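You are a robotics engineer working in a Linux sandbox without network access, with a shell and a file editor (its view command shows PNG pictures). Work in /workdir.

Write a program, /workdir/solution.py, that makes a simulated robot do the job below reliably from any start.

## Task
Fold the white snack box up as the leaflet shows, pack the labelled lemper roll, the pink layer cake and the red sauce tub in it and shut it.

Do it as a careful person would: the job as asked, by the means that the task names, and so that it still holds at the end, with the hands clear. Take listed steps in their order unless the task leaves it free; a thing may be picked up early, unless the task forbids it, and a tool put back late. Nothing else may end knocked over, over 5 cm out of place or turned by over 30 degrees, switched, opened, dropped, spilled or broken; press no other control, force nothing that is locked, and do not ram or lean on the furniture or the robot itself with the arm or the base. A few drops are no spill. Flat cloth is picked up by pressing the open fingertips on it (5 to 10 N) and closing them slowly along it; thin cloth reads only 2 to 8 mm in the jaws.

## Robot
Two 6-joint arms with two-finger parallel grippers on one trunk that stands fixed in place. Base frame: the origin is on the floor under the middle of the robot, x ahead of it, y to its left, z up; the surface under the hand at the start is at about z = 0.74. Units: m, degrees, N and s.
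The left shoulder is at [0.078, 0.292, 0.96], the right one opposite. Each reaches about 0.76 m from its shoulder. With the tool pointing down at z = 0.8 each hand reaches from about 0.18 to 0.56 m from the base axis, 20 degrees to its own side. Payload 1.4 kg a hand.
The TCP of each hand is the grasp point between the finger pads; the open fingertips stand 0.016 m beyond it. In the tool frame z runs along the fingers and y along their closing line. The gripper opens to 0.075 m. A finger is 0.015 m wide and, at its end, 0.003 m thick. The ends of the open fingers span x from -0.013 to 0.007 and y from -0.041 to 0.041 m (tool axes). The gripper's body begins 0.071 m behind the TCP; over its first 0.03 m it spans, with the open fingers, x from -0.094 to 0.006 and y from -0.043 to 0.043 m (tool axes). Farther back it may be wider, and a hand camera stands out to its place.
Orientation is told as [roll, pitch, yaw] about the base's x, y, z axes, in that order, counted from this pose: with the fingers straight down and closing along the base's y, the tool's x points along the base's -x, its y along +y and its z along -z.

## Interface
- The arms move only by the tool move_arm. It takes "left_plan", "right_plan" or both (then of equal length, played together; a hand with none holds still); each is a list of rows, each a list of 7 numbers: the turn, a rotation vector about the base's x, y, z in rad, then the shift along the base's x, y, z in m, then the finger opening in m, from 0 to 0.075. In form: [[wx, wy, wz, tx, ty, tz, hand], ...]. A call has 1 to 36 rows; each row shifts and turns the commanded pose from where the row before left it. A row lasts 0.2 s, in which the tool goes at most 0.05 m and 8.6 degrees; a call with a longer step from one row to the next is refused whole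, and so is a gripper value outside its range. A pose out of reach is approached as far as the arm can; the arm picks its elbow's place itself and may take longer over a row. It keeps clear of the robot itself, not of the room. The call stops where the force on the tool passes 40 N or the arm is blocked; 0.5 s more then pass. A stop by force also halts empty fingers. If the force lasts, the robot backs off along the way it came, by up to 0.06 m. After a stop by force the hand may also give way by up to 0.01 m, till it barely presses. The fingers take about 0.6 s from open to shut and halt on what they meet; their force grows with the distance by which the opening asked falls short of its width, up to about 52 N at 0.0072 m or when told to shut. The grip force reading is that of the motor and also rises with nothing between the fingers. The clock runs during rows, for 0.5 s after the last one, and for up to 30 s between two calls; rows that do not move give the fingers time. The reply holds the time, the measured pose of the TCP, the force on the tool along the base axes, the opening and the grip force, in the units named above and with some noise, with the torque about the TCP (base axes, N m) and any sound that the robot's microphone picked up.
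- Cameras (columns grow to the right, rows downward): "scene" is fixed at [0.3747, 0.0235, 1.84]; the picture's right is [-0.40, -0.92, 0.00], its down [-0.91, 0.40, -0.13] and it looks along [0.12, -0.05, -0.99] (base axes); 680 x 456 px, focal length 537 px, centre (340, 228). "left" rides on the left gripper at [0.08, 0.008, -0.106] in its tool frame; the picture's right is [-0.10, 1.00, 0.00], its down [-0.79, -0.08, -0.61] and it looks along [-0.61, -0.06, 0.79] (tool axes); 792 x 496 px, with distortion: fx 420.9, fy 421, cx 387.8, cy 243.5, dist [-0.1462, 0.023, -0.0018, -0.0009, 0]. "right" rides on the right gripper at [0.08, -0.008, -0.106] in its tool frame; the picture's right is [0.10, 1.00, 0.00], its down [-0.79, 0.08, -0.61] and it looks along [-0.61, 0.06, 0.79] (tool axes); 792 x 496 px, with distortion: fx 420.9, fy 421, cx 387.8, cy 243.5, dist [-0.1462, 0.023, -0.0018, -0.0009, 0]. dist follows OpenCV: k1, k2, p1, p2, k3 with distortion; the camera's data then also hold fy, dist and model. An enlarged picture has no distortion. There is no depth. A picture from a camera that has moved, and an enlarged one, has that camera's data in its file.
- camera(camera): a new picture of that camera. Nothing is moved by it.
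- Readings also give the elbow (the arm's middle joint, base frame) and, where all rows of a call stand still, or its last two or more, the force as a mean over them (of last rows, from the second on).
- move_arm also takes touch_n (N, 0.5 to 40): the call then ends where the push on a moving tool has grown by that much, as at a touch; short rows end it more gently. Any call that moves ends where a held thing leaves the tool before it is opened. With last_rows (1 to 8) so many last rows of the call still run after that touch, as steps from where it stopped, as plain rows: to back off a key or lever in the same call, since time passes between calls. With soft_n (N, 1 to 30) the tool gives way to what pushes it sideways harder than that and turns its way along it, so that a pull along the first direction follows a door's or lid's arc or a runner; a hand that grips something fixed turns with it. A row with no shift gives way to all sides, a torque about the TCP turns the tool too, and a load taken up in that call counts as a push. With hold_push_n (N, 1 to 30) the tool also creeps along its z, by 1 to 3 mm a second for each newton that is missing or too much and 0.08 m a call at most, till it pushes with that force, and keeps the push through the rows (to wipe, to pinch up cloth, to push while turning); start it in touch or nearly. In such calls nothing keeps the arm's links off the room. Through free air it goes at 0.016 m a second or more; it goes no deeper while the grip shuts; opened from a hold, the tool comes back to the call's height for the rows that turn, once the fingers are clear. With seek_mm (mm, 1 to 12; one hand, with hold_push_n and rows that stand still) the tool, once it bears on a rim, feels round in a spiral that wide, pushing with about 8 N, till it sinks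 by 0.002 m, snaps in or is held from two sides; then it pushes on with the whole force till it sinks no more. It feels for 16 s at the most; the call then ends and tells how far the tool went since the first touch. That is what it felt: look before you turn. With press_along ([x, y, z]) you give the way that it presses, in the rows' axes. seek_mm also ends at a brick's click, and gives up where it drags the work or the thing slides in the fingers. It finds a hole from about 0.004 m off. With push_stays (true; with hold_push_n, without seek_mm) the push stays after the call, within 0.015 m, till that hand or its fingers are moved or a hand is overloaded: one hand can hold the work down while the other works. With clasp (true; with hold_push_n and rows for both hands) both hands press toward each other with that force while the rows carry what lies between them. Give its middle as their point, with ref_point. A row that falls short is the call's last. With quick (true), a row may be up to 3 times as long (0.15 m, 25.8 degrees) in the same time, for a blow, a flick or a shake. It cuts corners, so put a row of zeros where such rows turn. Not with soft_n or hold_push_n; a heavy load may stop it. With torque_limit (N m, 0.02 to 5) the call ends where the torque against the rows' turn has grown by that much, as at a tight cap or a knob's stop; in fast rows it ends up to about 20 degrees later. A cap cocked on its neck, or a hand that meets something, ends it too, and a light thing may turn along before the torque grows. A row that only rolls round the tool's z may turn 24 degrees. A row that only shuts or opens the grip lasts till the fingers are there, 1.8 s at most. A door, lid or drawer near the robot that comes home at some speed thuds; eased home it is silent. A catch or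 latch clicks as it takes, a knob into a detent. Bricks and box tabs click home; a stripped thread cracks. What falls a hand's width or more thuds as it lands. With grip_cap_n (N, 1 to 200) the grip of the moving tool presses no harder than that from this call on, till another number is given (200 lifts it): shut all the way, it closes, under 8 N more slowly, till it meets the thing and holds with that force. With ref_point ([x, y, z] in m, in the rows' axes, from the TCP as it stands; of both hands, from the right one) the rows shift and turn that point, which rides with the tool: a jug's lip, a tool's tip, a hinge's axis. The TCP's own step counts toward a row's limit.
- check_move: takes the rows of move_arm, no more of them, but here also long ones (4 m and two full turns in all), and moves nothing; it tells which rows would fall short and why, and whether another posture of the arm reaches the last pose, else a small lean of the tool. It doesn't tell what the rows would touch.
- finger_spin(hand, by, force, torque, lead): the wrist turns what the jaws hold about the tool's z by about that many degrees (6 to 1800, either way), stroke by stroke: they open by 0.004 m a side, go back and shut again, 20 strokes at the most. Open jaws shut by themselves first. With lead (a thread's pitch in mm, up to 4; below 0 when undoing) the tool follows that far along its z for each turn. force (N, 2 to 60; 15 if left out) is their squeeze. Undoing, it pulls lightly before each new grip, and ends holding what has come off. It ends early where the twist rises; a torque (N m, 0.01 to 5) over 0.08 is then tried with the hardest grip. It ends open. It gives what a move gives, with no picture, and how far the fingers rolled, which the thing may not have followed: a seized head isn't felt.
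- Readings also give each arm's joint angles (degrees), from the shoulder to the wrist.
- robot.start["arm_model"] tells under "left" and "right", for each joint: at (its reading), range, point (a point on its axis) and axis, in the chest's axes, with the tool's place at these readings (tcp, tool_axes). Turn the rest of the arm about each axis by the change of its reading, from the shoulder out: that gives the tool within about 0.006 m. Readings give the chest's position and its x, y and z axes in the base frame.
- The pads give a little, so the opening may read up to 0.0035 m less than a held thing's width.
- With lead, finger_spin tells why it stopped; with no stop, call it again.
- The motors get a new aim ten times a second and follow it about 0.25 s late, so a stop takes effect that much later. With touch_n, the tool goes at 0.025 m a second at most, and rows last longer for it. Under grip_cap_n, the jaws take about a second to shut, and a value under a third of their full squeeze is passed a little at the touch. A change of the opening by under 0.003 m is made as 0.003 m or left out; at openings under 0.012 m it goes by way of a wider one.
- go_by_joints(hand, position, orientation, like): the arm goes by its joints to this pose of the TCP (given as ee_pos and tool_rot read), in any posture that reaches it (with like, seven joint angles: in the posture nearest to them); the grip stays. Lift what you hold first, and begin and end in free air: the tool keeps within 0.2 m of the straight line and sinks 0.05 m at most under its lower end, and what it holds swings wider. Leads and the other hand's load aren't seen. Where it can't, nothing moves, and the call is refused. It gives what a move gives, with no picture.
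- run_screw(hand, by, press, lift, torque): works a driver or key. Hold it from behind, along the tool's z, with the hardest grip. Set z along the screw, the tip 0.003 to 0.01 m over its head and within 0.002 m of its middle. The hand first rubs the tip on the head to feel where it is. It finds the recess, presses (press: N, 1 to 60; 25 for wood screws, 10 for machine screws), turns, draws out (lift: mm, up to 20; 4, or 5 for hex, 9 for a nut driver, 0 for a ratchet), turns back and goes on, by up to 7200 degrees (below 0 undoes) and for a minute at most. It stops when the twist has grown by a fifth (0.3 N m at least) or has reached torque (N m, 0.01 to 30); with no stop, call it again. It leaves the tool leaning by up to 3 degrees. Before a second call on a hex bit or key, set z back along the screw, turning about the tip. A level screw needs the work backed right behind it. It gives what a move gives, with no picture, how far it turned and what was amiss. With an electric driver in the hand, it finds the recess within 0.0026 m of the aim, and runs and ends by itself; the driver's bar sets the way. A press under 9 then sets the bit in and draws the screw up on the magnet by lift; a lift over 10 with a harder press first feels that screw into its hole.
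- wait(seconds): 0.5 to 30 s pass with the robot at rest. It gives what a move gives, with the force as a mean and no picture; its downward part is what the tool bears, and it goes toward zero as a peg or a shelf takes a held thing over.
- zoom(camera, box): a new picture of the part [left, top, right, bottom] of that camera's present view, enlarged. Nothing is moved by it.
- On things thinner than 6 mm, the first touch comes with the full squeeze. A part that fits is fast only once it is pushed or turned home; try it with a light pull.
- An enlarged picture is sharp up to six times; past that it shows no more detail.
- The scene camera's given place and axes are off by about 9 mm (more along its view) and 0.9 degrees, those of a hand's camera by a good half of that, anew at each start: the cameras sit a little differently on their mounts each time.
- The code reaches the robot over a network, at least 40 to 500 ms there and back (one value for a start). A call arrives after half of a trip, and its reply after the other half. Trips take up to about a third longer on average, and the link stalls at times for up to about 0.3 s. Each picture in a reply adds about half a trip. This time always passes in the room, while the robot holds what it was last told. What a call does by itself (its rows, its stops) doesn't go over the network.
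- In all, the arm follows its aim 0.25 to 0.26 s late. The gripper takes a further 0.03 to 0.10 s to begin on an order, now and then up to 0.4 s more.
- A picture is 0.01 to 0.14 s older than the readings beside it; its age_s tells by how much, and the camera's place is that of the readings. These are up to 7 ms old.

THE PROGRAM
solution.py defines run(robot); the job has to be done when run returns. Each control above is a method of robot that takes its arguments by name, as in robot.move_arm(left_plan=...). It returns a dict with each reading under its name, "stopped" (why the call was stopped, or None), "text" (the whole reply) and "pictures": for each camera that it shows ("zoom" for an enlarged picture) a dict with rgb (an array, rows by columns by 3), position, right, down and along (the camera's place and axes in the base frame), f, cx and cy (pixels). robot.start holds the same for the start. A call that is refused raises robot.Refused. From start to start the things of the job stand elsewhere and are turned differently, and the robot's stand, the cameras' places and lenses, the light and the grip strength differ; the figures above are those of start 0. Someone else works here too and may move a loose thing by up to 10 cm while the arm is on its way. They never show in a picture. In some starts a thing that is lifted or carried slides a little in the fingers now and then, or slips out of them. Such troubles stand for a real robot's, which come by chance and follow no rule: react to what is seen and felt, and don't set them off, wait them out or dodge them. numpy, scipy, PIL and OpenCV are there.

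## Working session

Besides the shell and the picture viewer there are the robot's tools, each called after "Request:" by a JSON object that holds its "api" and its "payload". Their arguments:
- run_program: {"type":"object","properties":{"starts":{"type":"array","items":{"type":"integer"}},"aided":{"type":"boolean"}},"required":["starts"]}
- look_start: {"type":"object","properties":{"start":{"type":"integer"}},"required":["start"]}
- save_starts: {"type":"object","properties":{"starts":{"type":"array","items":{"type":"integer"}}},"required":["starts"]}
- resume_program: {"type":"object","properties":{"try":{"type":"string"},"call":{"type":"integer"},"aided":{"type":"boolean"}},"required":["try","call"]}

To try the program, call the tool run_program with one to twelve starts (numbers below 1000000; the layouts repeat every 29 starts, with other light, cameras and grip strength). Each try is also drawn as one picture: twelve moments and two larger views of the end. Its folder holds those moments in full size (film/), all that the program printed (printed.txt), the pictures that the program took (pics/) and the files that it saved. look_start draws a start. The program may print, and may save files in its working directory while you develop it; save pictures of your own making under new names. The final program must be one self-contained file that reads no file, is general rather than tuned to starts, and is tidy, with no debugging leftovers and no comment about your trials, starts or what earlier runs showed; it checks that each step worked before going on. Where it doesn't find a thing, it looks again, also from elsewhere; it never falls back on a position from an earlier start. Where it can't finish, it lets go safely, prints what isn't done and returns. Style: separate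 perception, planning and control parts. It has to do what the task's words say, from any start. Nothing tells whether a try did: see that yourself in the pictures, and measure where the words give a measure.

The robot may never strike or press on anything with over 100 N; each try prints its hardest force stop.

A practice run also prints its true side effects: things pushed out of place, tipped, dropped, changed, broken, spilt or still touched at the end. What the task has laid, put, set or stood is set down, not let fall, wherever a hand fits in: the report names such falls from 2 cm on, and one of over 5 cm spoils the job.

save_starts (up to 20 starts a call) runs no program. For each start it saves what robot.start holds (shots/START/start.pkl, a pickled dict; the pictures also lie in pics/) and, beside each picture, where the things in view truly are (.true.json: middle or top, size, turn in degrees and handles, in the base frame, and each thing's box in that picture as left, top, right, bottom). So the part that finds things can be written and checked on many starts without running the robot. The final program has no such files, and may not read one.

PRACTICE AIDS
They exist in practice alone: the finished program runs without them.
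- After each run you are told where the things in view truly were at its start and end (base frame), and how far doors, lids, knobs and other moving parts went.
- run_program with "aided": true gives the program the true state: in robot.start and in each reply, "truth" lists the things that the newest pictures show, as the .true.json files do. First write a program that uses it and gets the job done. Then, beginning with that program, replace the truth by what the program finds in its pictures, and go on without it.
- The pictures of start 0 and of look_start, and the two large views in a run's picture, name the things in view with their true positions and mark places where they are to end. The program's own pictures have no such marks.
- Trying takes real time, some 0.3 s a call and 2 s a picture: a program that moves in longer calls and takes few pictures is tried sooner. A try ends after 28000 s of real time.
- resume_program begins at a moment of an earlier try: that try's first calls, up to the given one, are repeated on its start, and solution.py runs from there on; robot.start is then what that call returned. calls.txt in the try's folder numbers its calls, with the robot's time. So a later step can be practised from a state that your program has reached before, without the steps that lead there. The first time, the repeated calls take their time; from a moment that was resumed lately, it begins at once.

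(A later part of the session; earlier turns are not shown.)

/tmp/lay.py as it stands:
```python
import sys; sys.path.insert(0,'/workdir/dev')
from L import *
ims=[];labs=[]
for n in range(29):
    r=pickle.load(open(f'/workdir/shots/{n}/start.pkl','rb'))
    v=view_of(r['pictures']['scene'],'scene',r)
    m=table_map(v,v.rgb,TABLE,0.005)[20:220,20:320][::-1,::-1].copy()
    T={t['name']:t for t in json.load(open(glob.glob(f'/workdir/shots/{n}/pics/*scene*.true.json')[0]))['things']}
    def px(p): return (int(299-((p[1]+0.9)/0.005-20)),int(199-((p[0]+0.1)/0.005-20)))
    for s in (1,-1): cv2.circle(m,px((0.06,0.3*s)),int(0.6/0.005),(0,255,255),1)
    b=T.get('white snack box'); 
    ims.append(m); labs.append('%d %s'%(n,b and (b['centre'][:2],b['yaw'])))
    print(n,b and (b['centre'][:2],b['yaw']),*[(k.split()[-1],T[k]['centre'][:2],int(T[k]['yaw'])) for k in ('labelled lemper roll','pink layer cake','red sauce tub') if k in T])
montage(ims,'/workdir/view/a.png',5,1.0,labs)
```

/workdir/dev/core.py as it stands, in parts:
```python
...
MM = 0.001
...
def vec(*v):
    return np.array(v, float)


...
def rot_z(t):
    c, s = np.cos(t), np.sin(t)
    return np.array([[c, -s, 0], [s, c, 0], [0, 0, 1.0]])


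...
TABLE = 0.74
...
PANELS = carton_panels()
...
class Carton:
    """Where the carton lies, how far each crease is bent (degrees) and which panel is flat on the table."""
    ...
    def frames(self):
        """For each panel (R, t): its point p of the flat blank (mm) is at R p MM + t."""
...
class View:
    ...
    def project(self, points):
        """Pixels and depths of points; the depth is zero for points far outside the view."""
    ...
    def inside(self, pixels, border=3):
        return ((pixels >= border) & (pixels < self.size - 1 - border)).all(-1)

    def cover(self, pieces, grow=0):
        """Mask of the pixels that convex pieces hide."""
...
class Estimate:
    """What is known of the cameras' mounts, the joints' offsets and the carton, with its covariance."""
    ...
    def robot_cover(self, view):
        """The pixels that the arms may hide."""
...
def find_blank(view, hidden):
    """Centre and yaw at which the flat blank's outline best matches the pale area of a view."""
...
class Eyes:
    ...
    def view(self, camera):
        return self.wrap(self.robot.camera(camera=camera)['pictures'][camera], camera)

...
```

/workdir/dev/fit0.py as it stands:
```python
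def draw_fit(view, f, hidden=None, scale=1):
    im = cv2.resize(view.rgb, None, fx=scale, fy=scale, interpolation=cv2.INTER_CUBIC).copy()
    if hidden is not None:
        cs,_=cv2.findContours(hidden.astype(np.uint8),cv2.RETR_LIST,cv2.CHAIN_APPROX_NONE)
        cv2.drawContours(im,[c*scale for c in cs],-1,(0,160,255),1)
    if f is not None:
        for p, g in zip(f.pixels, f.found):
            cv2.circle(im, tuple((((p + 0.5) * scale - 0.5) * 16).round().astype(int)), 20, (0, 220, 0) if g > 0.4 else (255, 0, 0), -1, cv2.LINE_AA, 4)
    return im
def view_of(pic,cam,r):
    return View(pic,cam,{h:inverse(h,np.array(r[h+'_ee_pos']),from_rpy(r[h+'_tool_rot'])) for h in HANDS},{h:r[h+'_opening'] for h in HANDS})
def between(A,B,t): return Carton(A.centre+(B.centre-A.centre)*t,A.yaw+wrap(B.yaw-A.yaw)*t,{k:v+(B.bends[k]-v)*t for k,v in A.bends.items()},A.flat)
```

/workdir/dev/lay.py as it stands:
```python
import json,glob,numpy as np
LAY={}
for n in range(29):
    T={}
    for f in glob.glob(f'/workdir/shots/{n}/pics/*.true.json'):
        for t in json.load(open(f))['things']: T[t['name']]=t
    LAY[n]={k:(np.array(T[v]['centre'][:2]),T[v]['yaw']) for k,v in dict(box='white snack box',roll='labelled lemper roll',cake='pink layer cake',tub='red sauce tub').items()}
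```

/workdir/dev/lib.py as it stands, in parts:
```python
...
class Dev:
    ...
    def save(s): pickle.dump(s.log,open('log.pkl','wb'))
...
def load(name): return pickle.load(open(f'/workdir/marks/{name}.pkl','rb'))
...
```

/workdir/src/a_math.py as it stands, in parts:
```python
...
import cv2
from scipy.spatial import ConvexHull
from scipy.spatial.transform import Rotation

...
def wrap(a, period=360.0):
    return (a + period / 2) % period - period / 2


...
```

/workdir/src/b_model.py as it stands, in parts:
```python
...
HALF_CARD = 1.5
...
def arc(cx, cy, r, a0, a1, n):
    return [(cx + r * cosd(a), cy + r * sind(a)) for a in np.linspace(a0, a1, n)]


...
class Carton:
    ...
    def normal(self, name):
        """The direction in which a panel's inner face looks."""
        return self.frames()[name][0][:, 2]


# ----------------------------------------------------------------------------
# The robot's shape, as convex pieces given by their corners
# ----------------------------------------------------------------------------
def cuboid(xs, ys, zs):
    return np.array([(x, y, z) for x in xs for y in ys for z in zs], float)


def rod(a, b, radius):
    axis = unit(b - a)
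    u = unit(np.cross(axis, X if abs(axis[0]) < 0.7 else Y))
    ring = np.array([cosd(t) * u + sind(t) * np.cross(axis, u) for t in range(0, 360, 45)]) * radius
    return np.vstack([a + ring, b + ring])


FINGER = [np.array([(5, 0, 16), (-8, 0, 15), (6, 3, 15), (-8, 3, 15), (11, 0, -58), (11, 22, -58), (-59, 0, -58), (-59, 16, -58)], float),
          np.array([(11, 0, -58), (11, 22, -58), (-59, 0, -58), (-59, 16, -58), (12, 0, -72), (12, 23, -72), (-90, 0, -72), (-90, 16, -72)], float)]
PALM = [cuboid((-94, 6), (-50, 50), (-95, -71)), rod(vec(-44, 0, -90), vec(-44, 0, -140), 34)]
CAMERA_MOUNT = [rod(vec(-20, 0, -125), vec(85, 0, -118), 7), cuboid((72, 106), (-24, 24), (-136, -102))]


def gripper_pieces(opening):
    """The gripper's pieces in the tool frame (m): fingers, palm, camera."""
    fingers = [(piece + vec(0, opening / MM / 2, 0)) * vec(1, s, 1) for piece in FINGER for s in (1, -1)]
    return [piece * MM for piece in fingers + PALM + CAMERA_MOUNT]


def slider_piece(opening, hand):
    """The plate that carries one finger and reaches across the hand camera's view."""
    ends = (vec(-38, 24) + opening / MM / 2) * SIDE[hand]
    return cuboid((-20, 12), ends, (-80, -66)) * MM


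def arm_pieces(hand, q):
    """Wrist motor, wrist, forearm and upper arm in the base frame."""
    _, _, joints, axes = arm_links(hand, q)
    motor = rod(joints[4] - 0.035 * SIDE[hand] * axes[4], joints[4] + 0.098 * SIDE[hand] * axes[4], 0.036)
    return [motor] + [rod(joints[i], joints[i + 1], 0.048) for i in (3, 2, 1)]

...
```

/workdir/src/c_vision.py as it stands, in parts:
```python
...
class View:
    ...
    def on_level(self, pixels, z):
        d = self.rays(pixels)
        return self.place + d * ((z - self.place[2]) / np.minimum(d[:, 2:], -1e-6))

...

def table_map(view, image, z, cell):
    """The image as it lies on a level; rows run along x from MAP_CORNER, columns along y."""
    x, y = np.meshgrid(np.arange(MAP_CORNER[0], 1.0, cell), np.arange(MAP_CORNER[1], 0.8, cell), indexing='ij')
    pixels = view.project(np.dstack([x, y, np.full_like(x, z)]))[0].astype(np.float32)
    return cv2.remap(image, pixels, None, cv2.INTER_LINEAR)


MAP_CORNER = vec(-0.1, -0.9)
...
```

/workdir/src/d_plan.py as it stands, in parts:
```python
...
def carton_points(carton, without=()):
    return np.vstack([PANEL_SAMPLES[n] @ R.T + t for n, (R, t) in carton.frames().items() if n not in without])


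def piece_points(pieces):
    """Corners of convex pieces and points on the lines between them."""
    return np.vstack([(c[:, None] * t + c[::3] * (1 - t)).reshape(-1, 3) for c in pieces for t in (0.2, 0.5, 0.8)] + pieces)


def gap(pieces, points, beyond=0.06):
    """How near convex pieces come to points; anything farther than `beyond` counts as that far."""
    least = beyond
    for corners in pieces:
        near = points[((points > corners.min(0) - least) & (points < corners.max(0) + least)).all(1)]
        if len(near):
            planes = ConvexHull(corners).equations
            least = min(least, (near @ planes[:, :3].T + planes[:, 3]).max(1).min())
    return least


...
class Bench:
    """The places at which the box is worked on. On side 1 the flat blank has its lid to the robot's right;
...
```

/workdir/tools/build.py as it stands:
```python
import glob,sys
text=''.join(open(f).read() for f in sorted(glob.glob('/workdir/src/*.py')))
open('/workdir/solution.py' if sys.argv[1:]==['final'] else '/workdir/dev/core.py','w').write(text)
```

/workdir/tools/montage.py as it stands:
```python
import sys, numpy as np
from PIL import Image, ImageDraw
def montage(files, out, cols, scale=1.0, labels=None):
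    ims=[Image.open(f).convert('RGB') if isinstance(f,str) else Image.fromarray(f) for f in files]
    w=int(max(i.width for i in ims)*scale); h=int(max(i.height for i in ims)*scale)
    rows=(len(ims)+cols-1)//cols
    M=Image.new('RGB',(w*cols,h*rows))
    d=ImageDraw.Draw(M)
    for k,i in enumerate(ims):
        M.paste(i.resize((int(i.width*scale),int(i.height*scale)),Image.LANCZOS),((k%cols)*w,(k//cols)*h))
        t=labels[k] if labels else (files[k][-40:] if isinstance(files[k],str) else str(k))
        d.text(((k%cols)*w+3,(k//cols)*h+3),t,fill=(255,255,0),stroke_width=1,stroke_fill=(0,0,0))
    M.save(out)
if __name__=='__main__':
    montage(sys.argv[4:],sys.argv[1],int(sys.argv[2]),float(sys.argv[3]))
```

View /workdir/view/a.png

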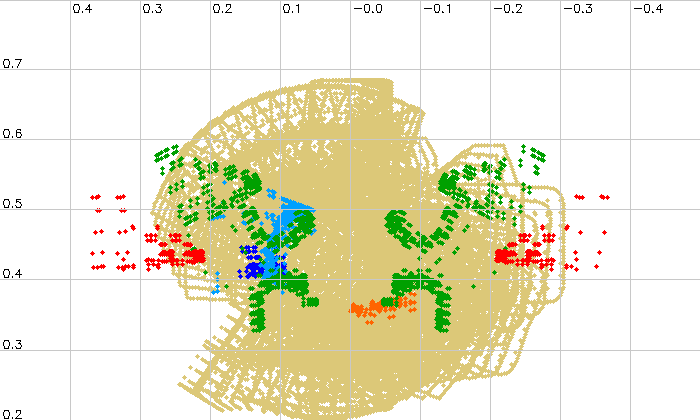

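```bash
cd /workdir; cat > /tmp/col.py <<'E'
import sys; sys.path.insert(0,'/workdir/dev')
from L import *
from lay import LAY
im=np.full((520,900,3),255,np.uint8); rng=np.random.default_rng(0); W=[]
def dots(uv,col,n):
    for u,v in uv[rng.integers(0,len(uv),n)] if len(uv) else []: cv2.circle(im,(int(330+u*300),int(200-v*300)),1,col,-1)
for n in range(29):
    r=pickle.load(open(f'/workdir/shots/{n}/start.pkl','rb')); E=Estimate()
    v=view_of(r['pictures']['scene'],'scene',r); hid=E.robot_cover(v); c,yaw,sc=find_blank(v,hid); C=Carton(c,yaw); d=c-LAY[n]['box'][0]
    rgb=cv2.GaussianBlur(v.rgb.astype(np.float32),(0,0),0.8)+4
    def at(P):
        p=v.project(P)[0]; p=p[v.inside(p)].round().astype(int); p=p[~hid[p[:,1],p[:,0]]]; return rgb[p[:,1],p[:,0]]
    white=np.median(at(carton_points(C)),0); W.append(white)
    def uv(c): c=c/white; return np.log(c[:,[0,2]]/c[:,1:2])
    blank=v.cover([np.column_stack([PANELS[k].hull,np.zeros(len(PANELS[k].hull))])*MM@R.T+t for k,(R,t) in C.frames().items()],6)
    P=np.column_stack([rng.uniform(0.35,0.62,2000),rng.uniform(-0.55,0.3,2000),np.full(2000,TABLE)]); h0=hid.copy(); hid|=blank
    for k in ('roll','cake','tub'): P=P[np.linalg.norm(P[:,:2]-LAY[n][k][0]-d,axis=1)>0.06]
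    w=uv(at(P)); dots(w,(140,90,40),150); hid=h0
    g=lambda k,z,pts: np.array([vec(*(LAY[n][k][0]+d),TABLE+z)+rot_z(np.radians(LAY[n][k][1]))@vec(a,b,0)*MM for a,b in pts])
    dots(uv(at(g('cake',0.022,[(a,b) for a in(-6,0,6) for b in(-18,0,18)]))),(255,60,200),9)
    t=uv(at(g('tub',0.026,[(a,b) for a in range(-28,29,2) for b in range(-28,29,2)]))); dots(t[np.argsort(-t[:,0])[:90]],(255,0,0),14)
    t=uv(at(g('roll',0.02,[(a,b) for a in range(-26,27,2) for b in range(-36,37,2)]))); dots(t[np.argsort(t.sum(1)*0+t[:,0]+0.5*t[:,1])[:60]],(0,150,0),14)
    dots(uv(at(carton_points(C))),(120,120,255),40)
for u in np.arange(-1,1.9,0.5): cv2.line(im,(int(330+u*300),0),(int(330+u*300),520),(200,200,200),1); cv2.putText(im,'%.1f'%u,(int(332+u*300),12),0,0.4,(0,0,0))
for u in np.arange(-1,0.7,0.5): cv2.line(im,(0,int(200-u*300)),(900,int(200-u*300)),(200,200,200),1); cv2.putText(im,'%.1f'%u,(2,int(198-u*300)),0,0.4,(0,0,0))
Image.fromarray(im).save('/workdir/view/a.png'); W=np.array(W); print((W/W[:,1:2]).min(0),(W/W[:,1:2]).max(0),W[:,1].min(),W[:,1].max())
E
rm view/a.png; python3 /tmp/col.py
```

```text
[0.969 1.    0.879] [1.09  1.    1.042] 123.99982 233.01605
```

View /workdir/view/a.png

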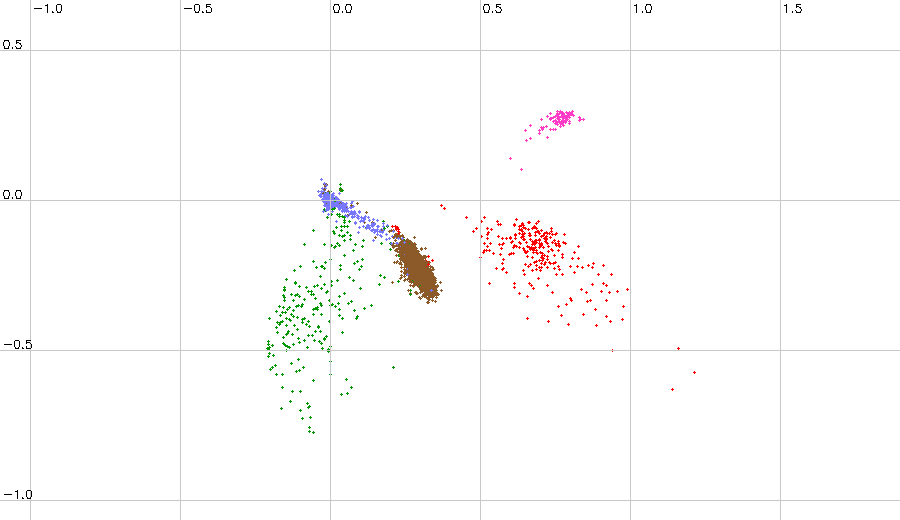

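```bash
cd /workdir; python3 - <<'E'
s=open('src/a_math.py').read()
s=s.replace("from scipy.spatial import ConvexHull\n","from scipy.spatial import ConvexHull, cKDTree\n")
open('src/a_math.py','w').write(s)
s=open('src/b_model.py').read()
s=s.replace('''        return self.frames()[name][0][:, 2]

''','''        return self.frames()[name][0][:, 2]

    def pieces(self):
        """The corners of each panel."""
        return [prism(PANELS[name].hull, 0, 2 * HALF_CARD) * MM @ R.T + t for name, (R, t) in self.frames().items()]


# ----------------------------------------------------------------------------
# The snacks. A snack's frame has x across it, y along it and z up from its foot; lengths in mm.
# ----------------------------------------------------------------------------
def prism(outline, *levels):
    return np.array([(x, y, z) for z in levels for x, y in outline], float)


def oblong(width, length):
    return [(sx * width / 2, sy * length / 2) for sx in (-1, 1) for sy in (-1, 1)]


def disc(diameter):
    return arc(0, 0, diameter / 2, 0, 337.5, 16)


class Snack:
    """Shape and colours of a thing to pack, the force to hold it with, and where it stands."""

    def __init__(self, name, body, face, colour, face_colour, squeeze, foot=0 * Z, yaw=0.0):
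        self.name, self.body, self.face, self.colour, self.face_colour = name, body, face, colour, face_colour
        self.squeeze, self.foot, self.yaw = squeeze, foot, yaw

    @property
    def size(self):
        return np.ptp(self.body, axis=0) * MM

    @property
    def round(self):
        return abs(self.size[0] - self.size[1]) < MM

    def at(self, foot, yaw):
        return Snack(**{**vars(self), 'foot': np.array(foot, float), 'yaw': yaw})

    def placed(self, points):
        return points * MM @ rot_z(np.radians(self.yaw)).T + self.foot

    def points(self):
        return piece_points([self.placed(self.body)])


SNACKS = [Snack('lemper roll', np.vstack([prism(oblong(38, 60), 7, 27), prism(oblong(26, 58), 0, 34)]),
                prism(oblong(29, 56), 34), 'green', 'pale', 4.5),
          Snack('layer cake', prism(oblong(32, 60), 0, 22), prism(oblong(32, 60), 22), 'pink', 'pink', 4.0),
          Snack('sauce tub', np.vstack([prism(disc(47), 22, 26), prism(disc(40), 0)]), prism(disc(36), 26), 'red', 'pale', 4.5)]

''')
s=s.replace('''def rod(a, b, radius):''','''def piece_points(pieces):
    """Corners of convex pieces and points on the lines between them."""
    return np.vstack([(c[:, None] * t + c[::3] * (1 - t)).reshape(-1, 3) for c in pieces for t in (0.2, 0.5, 0.8)] + pieces)


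def rod(a, b, radius):''')
open('src/b_model.py','w').write(s)
s=open('src/d_plan.py').read()
a=s.index('def piece_points('); b=s.index('def gap(')
s=s[:a]+s[b:]
open('src/d_plan.py','w').write(s)
s=open('src/c_vision.py').read()
a=s.index('def table_map(')
s=s[:a]+'''MAP_CORNER, MAP_CELL = vec(-0.1, -0.9), 0.004
MAP_POINTS = np.dstack([*np.meshgrid(np.arange(MAP_CORNER[0], 1.0, MAP_CELL), np.arange(MAP_CORNER[1], 0.8, MAP_CELL),
                                     indexing='ij'), np.full((275, 425), TABLE)])


def table_map(view, image):
    """The image as it lies on the table's level; rows run along x, columns along y."""
    pixels, depth = view.project(MAP_POINTS)
    return cv2.remap(image.astype(np.float32), pixels.astype(np.float32), None, cv2.INTER_LINEAR) * (depth > 0)


def round_kernel(radius):
    return cv2.getStructuringElement(cv2.MORPH_ELLIPSE, (2 * int(radius) + 1,) * 2)


def find_carton(view, hidden, guess, twists):
    """The carton, shifted and turned so that its outline best matches the pale area of a view, and how well it does."""
    rgb = cv2.GaussianBlur(view.rgb.astype(np.float32), (0, 0), 0.7)
    level = np.percentile(rgb.min(2), 92)
    pale = table_map(view, np.clip((rgb.min(2) / level - 0.58) / 0.1, -1, 1) * ~hidden).astype(np.float32)
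    half, best = 82, (-np.inf, guess)
    for twist in twists:
        carton = Carton(guess.centre, guess.yaw + twist, guess.bends, guess.flat)
        shape = np.zeros((2 * half + 1,) * 2, np.uint8)
        for corners in carton.pieces():
            cells = (view.on_level(view.project(corners)[0], TABLE) - guess.centre)[:, 1::-1] / MAP_CELL + half
            cv2.fillConvexPoly(shape, cv2.convexHull((cells * 16).round().astype(np.int32)), 1, shift=4)
        rim = cv2.dilate(shape, np.ones((7, 7), np.uint8)) - shape
        band = shape - cv2.erode(shape, np.ones((7, 7), np.uint8))
        template = (band / band.sum() + shape / shape.sum() - 2 * (rim / rim.sum())).astype(np.float32) / 4
        score = cv2.matchTemplate(pale, template, cv2.TM_CCORR)
        i, j = np.unravel_index(score.argmax(), score.shape)
        if score[i, j] > best[0]:
            best = (score[i, j], Carton(MAP_POINTS[i + half, j + half], carton.yaw, guess.bends, guess.flat))
    return best[::-1]


TINTS = {'pale': (0.0, 0.0), 'wood': (0.29, -0.22), 'pink': (0.72, 0.25), 'red': (0.68, -0.17), 'green': (-0.05, -0.4)}


def tint_masks(view, white):
    """Sorts the pixels by their red and blue against their green, with the card's colour as white."""
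    rgb = (cv2.GaussianBlur(view.rgb.astype(np.float32), (0, 0), 0.8) + 4) / white
    ratios = np.log(rgb[..., ::2] / rgb[..., 1:2])
    nearest = np.argmin([((ratios - tint) ** 2).sum(2) for tint in TINTS.values()], 0)
    return {name: nearest == i for i, name in enumerate(TINTS)}


class Tabletop:
    """The table as far as it has been seen: its extent, its bare places and the large things on it."""

    def __init__(self):
        self.bare = self.covered = self.extent = np.zeros(MAP_POINTS.shape[:2], bool)
        self.fixtures = np.zeros((0, 3))

    def add(self, view, tints, hidden):
        near = np.linalg.norm(MAP_POINTS - view.place, axis=2) < (9 if view.camera == 'scene' else 0.55)
        wood = cv2.morphologyEx(tints['wood'].astype(np.uint8), cv2.MORPH_OPEN, round_kernel(2)) > 0
        self.bare = self.bare | (table_map(view, wood & ~hidden) > 0.5) & near
        self.covered = self.covered | (table_map(view, ~wood & ~hidden) > 0.5) & near

    def conclude(self, carton):
        blank = np.zeros(self.bare.shape, np.uint8)
        blank[self.cells(carton_points(carton))] = 1
        blank = cv2.dilate(blank, round_kernel(5))
        solid = cv2.morphologyEx((self.bare | (blank > 0)).astype(np.uint8), cv2.MORPH_OPEN, round_kernel(3))
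        labels = cv2.connectedComponents(solid)[1]
        table = (labels == labels[self.cells(carton.centre)]) & self.bare
        extent = cv2.fillConvexPoly(0 * blank, cv2.convexHull(cv2.findNonZero(table.astype(np.uint8))), 1)
        large = cv2.morphologyEx((self.covered & ~self.bare & (blank == 0)).astype(np.uint8), cv2.MORPH_OPEN, round_kernel(9))
        large &= cv2.erode(extent, round_kernel(4))
        self.extent = cv2.distanceTransform(extent, cv2.DIST_L2, 5) * MAP_CELL
        self.fixtures = MAP_POINTS[::2, ::2][large[::2, ::2] > 0]

    @staticmethod
    def cells(points):
        cells = ((points[..., :2] - MAP_CORNER) / MAP_CELL).round().astype(int)
        return tuple(np.moveaxis(np.clip(cells, 0, np.array(MAP_POINTS.shape[:2]) - 1), -1, 0))

    def inset(self, points):
        """How far points lie inside the table's edge."""
        return self.extent[self.cells(points)]

    def overrun(self, carton, clearance=0.012):
        """How far the carton would have to come nearer to keep clear of what stands behind it."""
        points = carton_points(carton)[::3]
        behind = self.fixtures[self.fixtures[:, 0] > 0.55]
        beside = abs(points[:, None, 1] - behind[:, 1]) < clearance
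        return np.max((points[:, None, 0] + clearance - behind[:, 0])[beside], initial=0.0)

    def obstacles(self):
        """Points of the large things, taken to rise steeply from their feet."""
        return np.vstack([self.fixtures[::3] + vec(0.6, 0, 1) * h for h in (0, 0.03, 0.06, 0.1, 0.15, 0.2)])


def fit_snack(view, gains, snack):
    """Shifts and turns a snack till its face and its body cover the most gain; gives it and its mean gain."""
    def gain(pose):
        moved = snack.at((*pose[:2], snack.foot[2]), pose[2])
        outlines = [view.project(moved.placed(part))[0] for part in (snack.body, snack.face)]
        corner = np.maximum(outlines[0].min(0).astype(int), 0)
        window = np.s_[corner[1]:max(int(outlines[0][:, 1].max()) + 2, 0), corner[0]:max(int(outlines[0][:, 0].max()) + 2, 0)]
        parts = np.zeros(gains[0][window].shape, np.uint8)
        if not parts.size:
            return -1.0
        for i, outline in enumerate(outlines):
            cv2.fillConvexPoly(parts, cv2.convexHull(((outline - corner) * 16).round().astype(np.int32)), i + 1, shift=4)
        area = max(cv2.contourArea(cv2.convexHull(outlines[0].astype(np.float32))), (parts > 0).sum())
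        return sum(g[window][parts == i + 1].sum() for i, g in enumerate(gains)) / area

    moves = [sign * step for step in np.diag([1.0, 1.0, 1500.0])[:2 if snack.round else 3] for sign in (1, -1)]
    starts = [vec(*snack.foot[:2], yaw) for yaw in ([0] if snack.round else range(0, 180, 45))]
    results = []
    for pose in starts:
        best = gain(pose)
        for step in (0.012, 0.006, 0.003, 0.0015, 0.0007):
            for _ in range(8):
                score, trial = max(((gain(pose + move * step), pose + move * step) for move in moves), key=lambda pair: pair[0])
                if score <= best:
                    break
                best, pose = score, trial
        results.append((best, *pose))
    score, x, y, yaw = max(results)
    return snack.at((x, y, snack.foot[2]), yaw), score


def find_snack(view, tints, hidden, card, snack, tabletop):
    """The snack where a view shows it, and how well it fits; `card` masks the carton, whose white is no label."""
    seen, own = ~hidden, tints[snack.colour] & ~hidden
    pale = tints['pale'] & ~card
    if snack.face_colour == 'pale':
        gains = [1.0 * own + 0.1 * pale - tints['wood'], 1.0 * pale + 0.5 * (own | tints['red'] | tints['pale'] & card) - 0.5 * tints['wood']]
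    else:
        gains = [0.4 * ~(tints['wood'] | tints['pale'] & card) - 0.3 * tints['wood'], 1.5 * own - 0.5]
    gains = [g * seen for g in gains]
    count, labels, stats, centres = cv2.connectedComponentsWithStats(cv2.dilate(own.astype(np.uint8), round_kernel(4)))
    seeds, best = [], (None, 0.0)
    for i in range(1, count):
        foot = view.on_level(centres[i], TABLE + snack.size[2] / 2)[0] - Z * snack.size[2] / 2
        area = (own & (labels == i)).sum() * (np.linalg.norm(foot - view.place) / view.focal[0]) ** 2
        if tabletop.inset(foot) > 0 and 0.04 < area / snack.size[:2].prod() < 2.5:
            seeds.append((area, *foot))
    for _, *foot in sorted(seeds)[-4:]:
        found, score = fit_snack(view, gains, snack.at(foot, 0))
        inside = view.cover([found.placed(found.body)])
        if own[inside].mean() > (0.06 if snack.colour == 'green' else 0.22) and score > best[1]:
            best = (found, score)
    return best
'''
open('src/c_vision.py','w').write(s)
E
cat > /tmp/t.py <<'E'
import sys; sys.path.insert(0,'/workdir/dev')
from L import *
from lay import LAY
ims=[]
for n in range(29):
    r=pickle.load(open(f'/workdir/shots/{n}/start.pkl','rb')); E=Estimate(); t0=time.time()
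    v=view_of(r['pictures']['scene'],'scene',r); hid=E.robot_cover(v); C,sc=find_carton(v,hid,Carton((0.45,0),0),range(-180,180,3)); d=C.centre[:2]-LAY[n]['box'][0]
    p=v.project(carton_points(C))[0]; p=p[v.inside(p)].round().astype(int); p=p[~hid[p[:,1],p[:,0]]]; white=np.median(v.rgb[p[:,1],p[:,0]],0)+4
    t=tint_masks(v,white); T=Tabletop(); T.add(v,t,hid); T.conclude(C); t1=time.time(); out=''
    for k,s in zip(('roll','cake','tub'),SNACKS):
        f,q=find_snack(v,t,hid,v.cover(C.pieces(),3),s,T)
        pp=v.project(vec(*(LAY[n][k][0]+d),TABLE+0.02))[0]; vis=v.inside(pp) and not hid[int(pp[1]),int(pp[0])]
        out+=' | '+('--' if f is None else '%.2f %s %d'%(q,((f.foot[:2]-LAY[n][k][0]-d)*1e3).round().astype(int),0 if s.round else wrap(f.yaw-LAY[n][k][1],180)))+('' if vis else ' hid')
    print(n,'%.2f %d %s'%(sc,wrap(C.yaw-LAY[n]['box'][1]),(d*1e3).round()),'over %.0f'%(1e3*T.overrun(Bench(1,0).flat)),out,'%.1fs %.1fs'%(t1-t0,time.time()-t1) if n<1 else '')
    m=np.dstack([T.bare*150+(T.extent>0)*60,(T.extent>0)*100,T.covered*80]).astype(np.uint8); m[T.cells(T.fixtures)]=255; ims.append(m[::-1,::-1][:250].copy())
montage(ims,'/workdir/view/a.png',6,0.55)
E
rm view/a.png; python3 /tmp/t.py
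```

```text
Traceback (most recent call last):
  File "/tmp/t.py", line 2, in <module>
    from L import *
  File "/workdir/dev/L.py", line 5, in <module>
    from core import *
  File "/workdir/dev/core.py", line 711, in <module>
    MAP_POINTS = np.dstack([*np.meshgrid(np.arange(MAP_CORNER[0], 1.0, MAP_CELL), np.arange(MAP_CORNER[1], 0.8, MAP_CELL),
ValueError: all the input array dimensions except for the concatenation axis must match exactly, but along dimension 1, the array at index 0 has size 426 and the array at index 2 has size 425
```

```bash
cd /workdir; python3 - <<'E'
s=open('src/c_vision.py').read()
a=s.index('MAP_CORNER, MAP_CELL ='); b=s.index('def table_map(')
s=s[:a]+'''MAP_CORNER, MAP_CELL = vec(-0.1, -0.9), 0.004
MAP_POINTS = np.moveaxis(np.mgrid[:275, :425, :1], 0, -1)[:, :, 0] * MAP_CELL + vec(*MAP_CORNER, TABLE)


'''+s[b:]
open('src/c_vision.py','w').write(s)
E
python3 /tmp/t.py
```

```text
0 0.66 0 [ 16. -21.] over 0  | -- hid | 0.77 [-4  3] 0 | 0.83 [ 2 -6] 0 0.5s 0.1s
1 0.57 0 [-3.  1.] over 0  | -- hid | 0.76 [6 5] 1 | -- hid 
2 0.48 2 [ 10. -14.] over 0  | 0.83 [-7 -1] 2 | -- hid | 0.89 [4 8] 0 
3 0.53 0 [-21.  37.] over 0  | -- | -- hid | -- hid 
4 0.70 -1 [ 3. -6.] over 0  | 0.80 [ 1 -1] -3 | 0.82 [ 5 -2] 0 | -- hid 
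5 0.49 1 [-5.  8.] over 0  | -- hid | 0.73 [ 1 -4] 1 | 0.72 [5 2] 0 
6 0.50 -1 [-2. 13.] over 0  | 0.80 [4 0] 1 | 0.78 [ 6 -2] 2 | -- hid 
7 0.53 0 [-6. 15.] over 0  | -- hid | 0.70 [2 7] -2 | 0.64 [-2 -2] 0 
8 0.53 -1 [-6. 23.] over 0  | -- hid | -- hid | -- hid 
9 0.61 -2 [ 21. -19.] over 0  | -- | 0.32 [0 4] 4 hid | 0.72 [-5 -7] 0 
10 0.43 0 [-8.  1.] over 0  | 0.55 [2 0] -16 | -- hid | 0.82 [ 1 -2] 0 
11 0.59 1 [-28.   1.] over 0  | 0.61 [ 1 -1] 6 | 0.80 [8 0] 4 | -- hid 
12 0.59 1 [  6. -10.] over 0  | -- hid | 0.67 [3 5] -11 | 0.75 [-1  4] 0 
13 0.64 0 [-11.  18.] over 21  | 0.72 [ 2 -3] -2 | 0.75 [ 5 -1] 3 | -- hid 
14 0.48 1 [-24. -14.] over 0  | 0.77 [6 0] -1 | -- hid | 0.88 [7 9] 0 
15 0.43 2 [3. 2.] over 0  | -- hid | -- hid | 0.78 [1 1] 0 
16 0.56 -2 [0. 8.] over 0  | 0.80 [11 -6] 0 | 0.82 [ 9 -5] 0 | -- hid 
17 0.76 -1 [11. -6.] over 0  | 0.81 [7 3] -2 | 0.93 [4 5] 0 | -- hid 
18 0.70 -1 [-11.  -2.] over 0  | 0.79 [ 3 -3] -2 | 0.86 [ 1 -2] 0 | 0.78 [ 5 -1] 0 
19 0.66 1 [ -2. -14.] over 0  | -- hid | 0.34 [-2  4] 0 hid | 0.84 [6 3] 0 
20 0.73 -1 [15. 20.] over 0  | 0.61 [-4 15] 10 | -- hid | 0.85 [-3 -8] 0 
21 0.70 -1 [15. 10.] over 0  | -- | -- hid | 0.60 [-1 -2] 0 
22 0.41 0 [10.  7.] over 0  | -- hid | 0.64 [-3  1] -5 | -- hid 
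23 0.56 -1 [ 8. 14.] over 0  | -- | 0.74 [ 0 -6] 0 | 0.81 [-2 -4] 0 
24 0.72 0 [0. 0.] over 0  | -- | 0.73 [ 3 -1] -4 | 0.57 [-6 -1] 0 
25 0.61 1 [-4.  6.] over 0  | -- hid | 0.70 [ 1 11] 2 | 0.87 [-5 -1] 0 
26 0.44 1 [-16.  -8.] over 0  | -- | 0.78 [0 2] 1 | 0.82 [-1  6] 0 
27 0.57 0 [-7.  7.] over 0  | 0.64 [ 0 -2] -1 | 0.64 [-1 -2] 0 | 0.86 [6 0] 0 
28 0.52 1 [2. 4.] over 0  | 0.29 [-1 -3] 3 hid | 0.33 [7 5] -53 hid | 0.84 [-3  1] 0 
```

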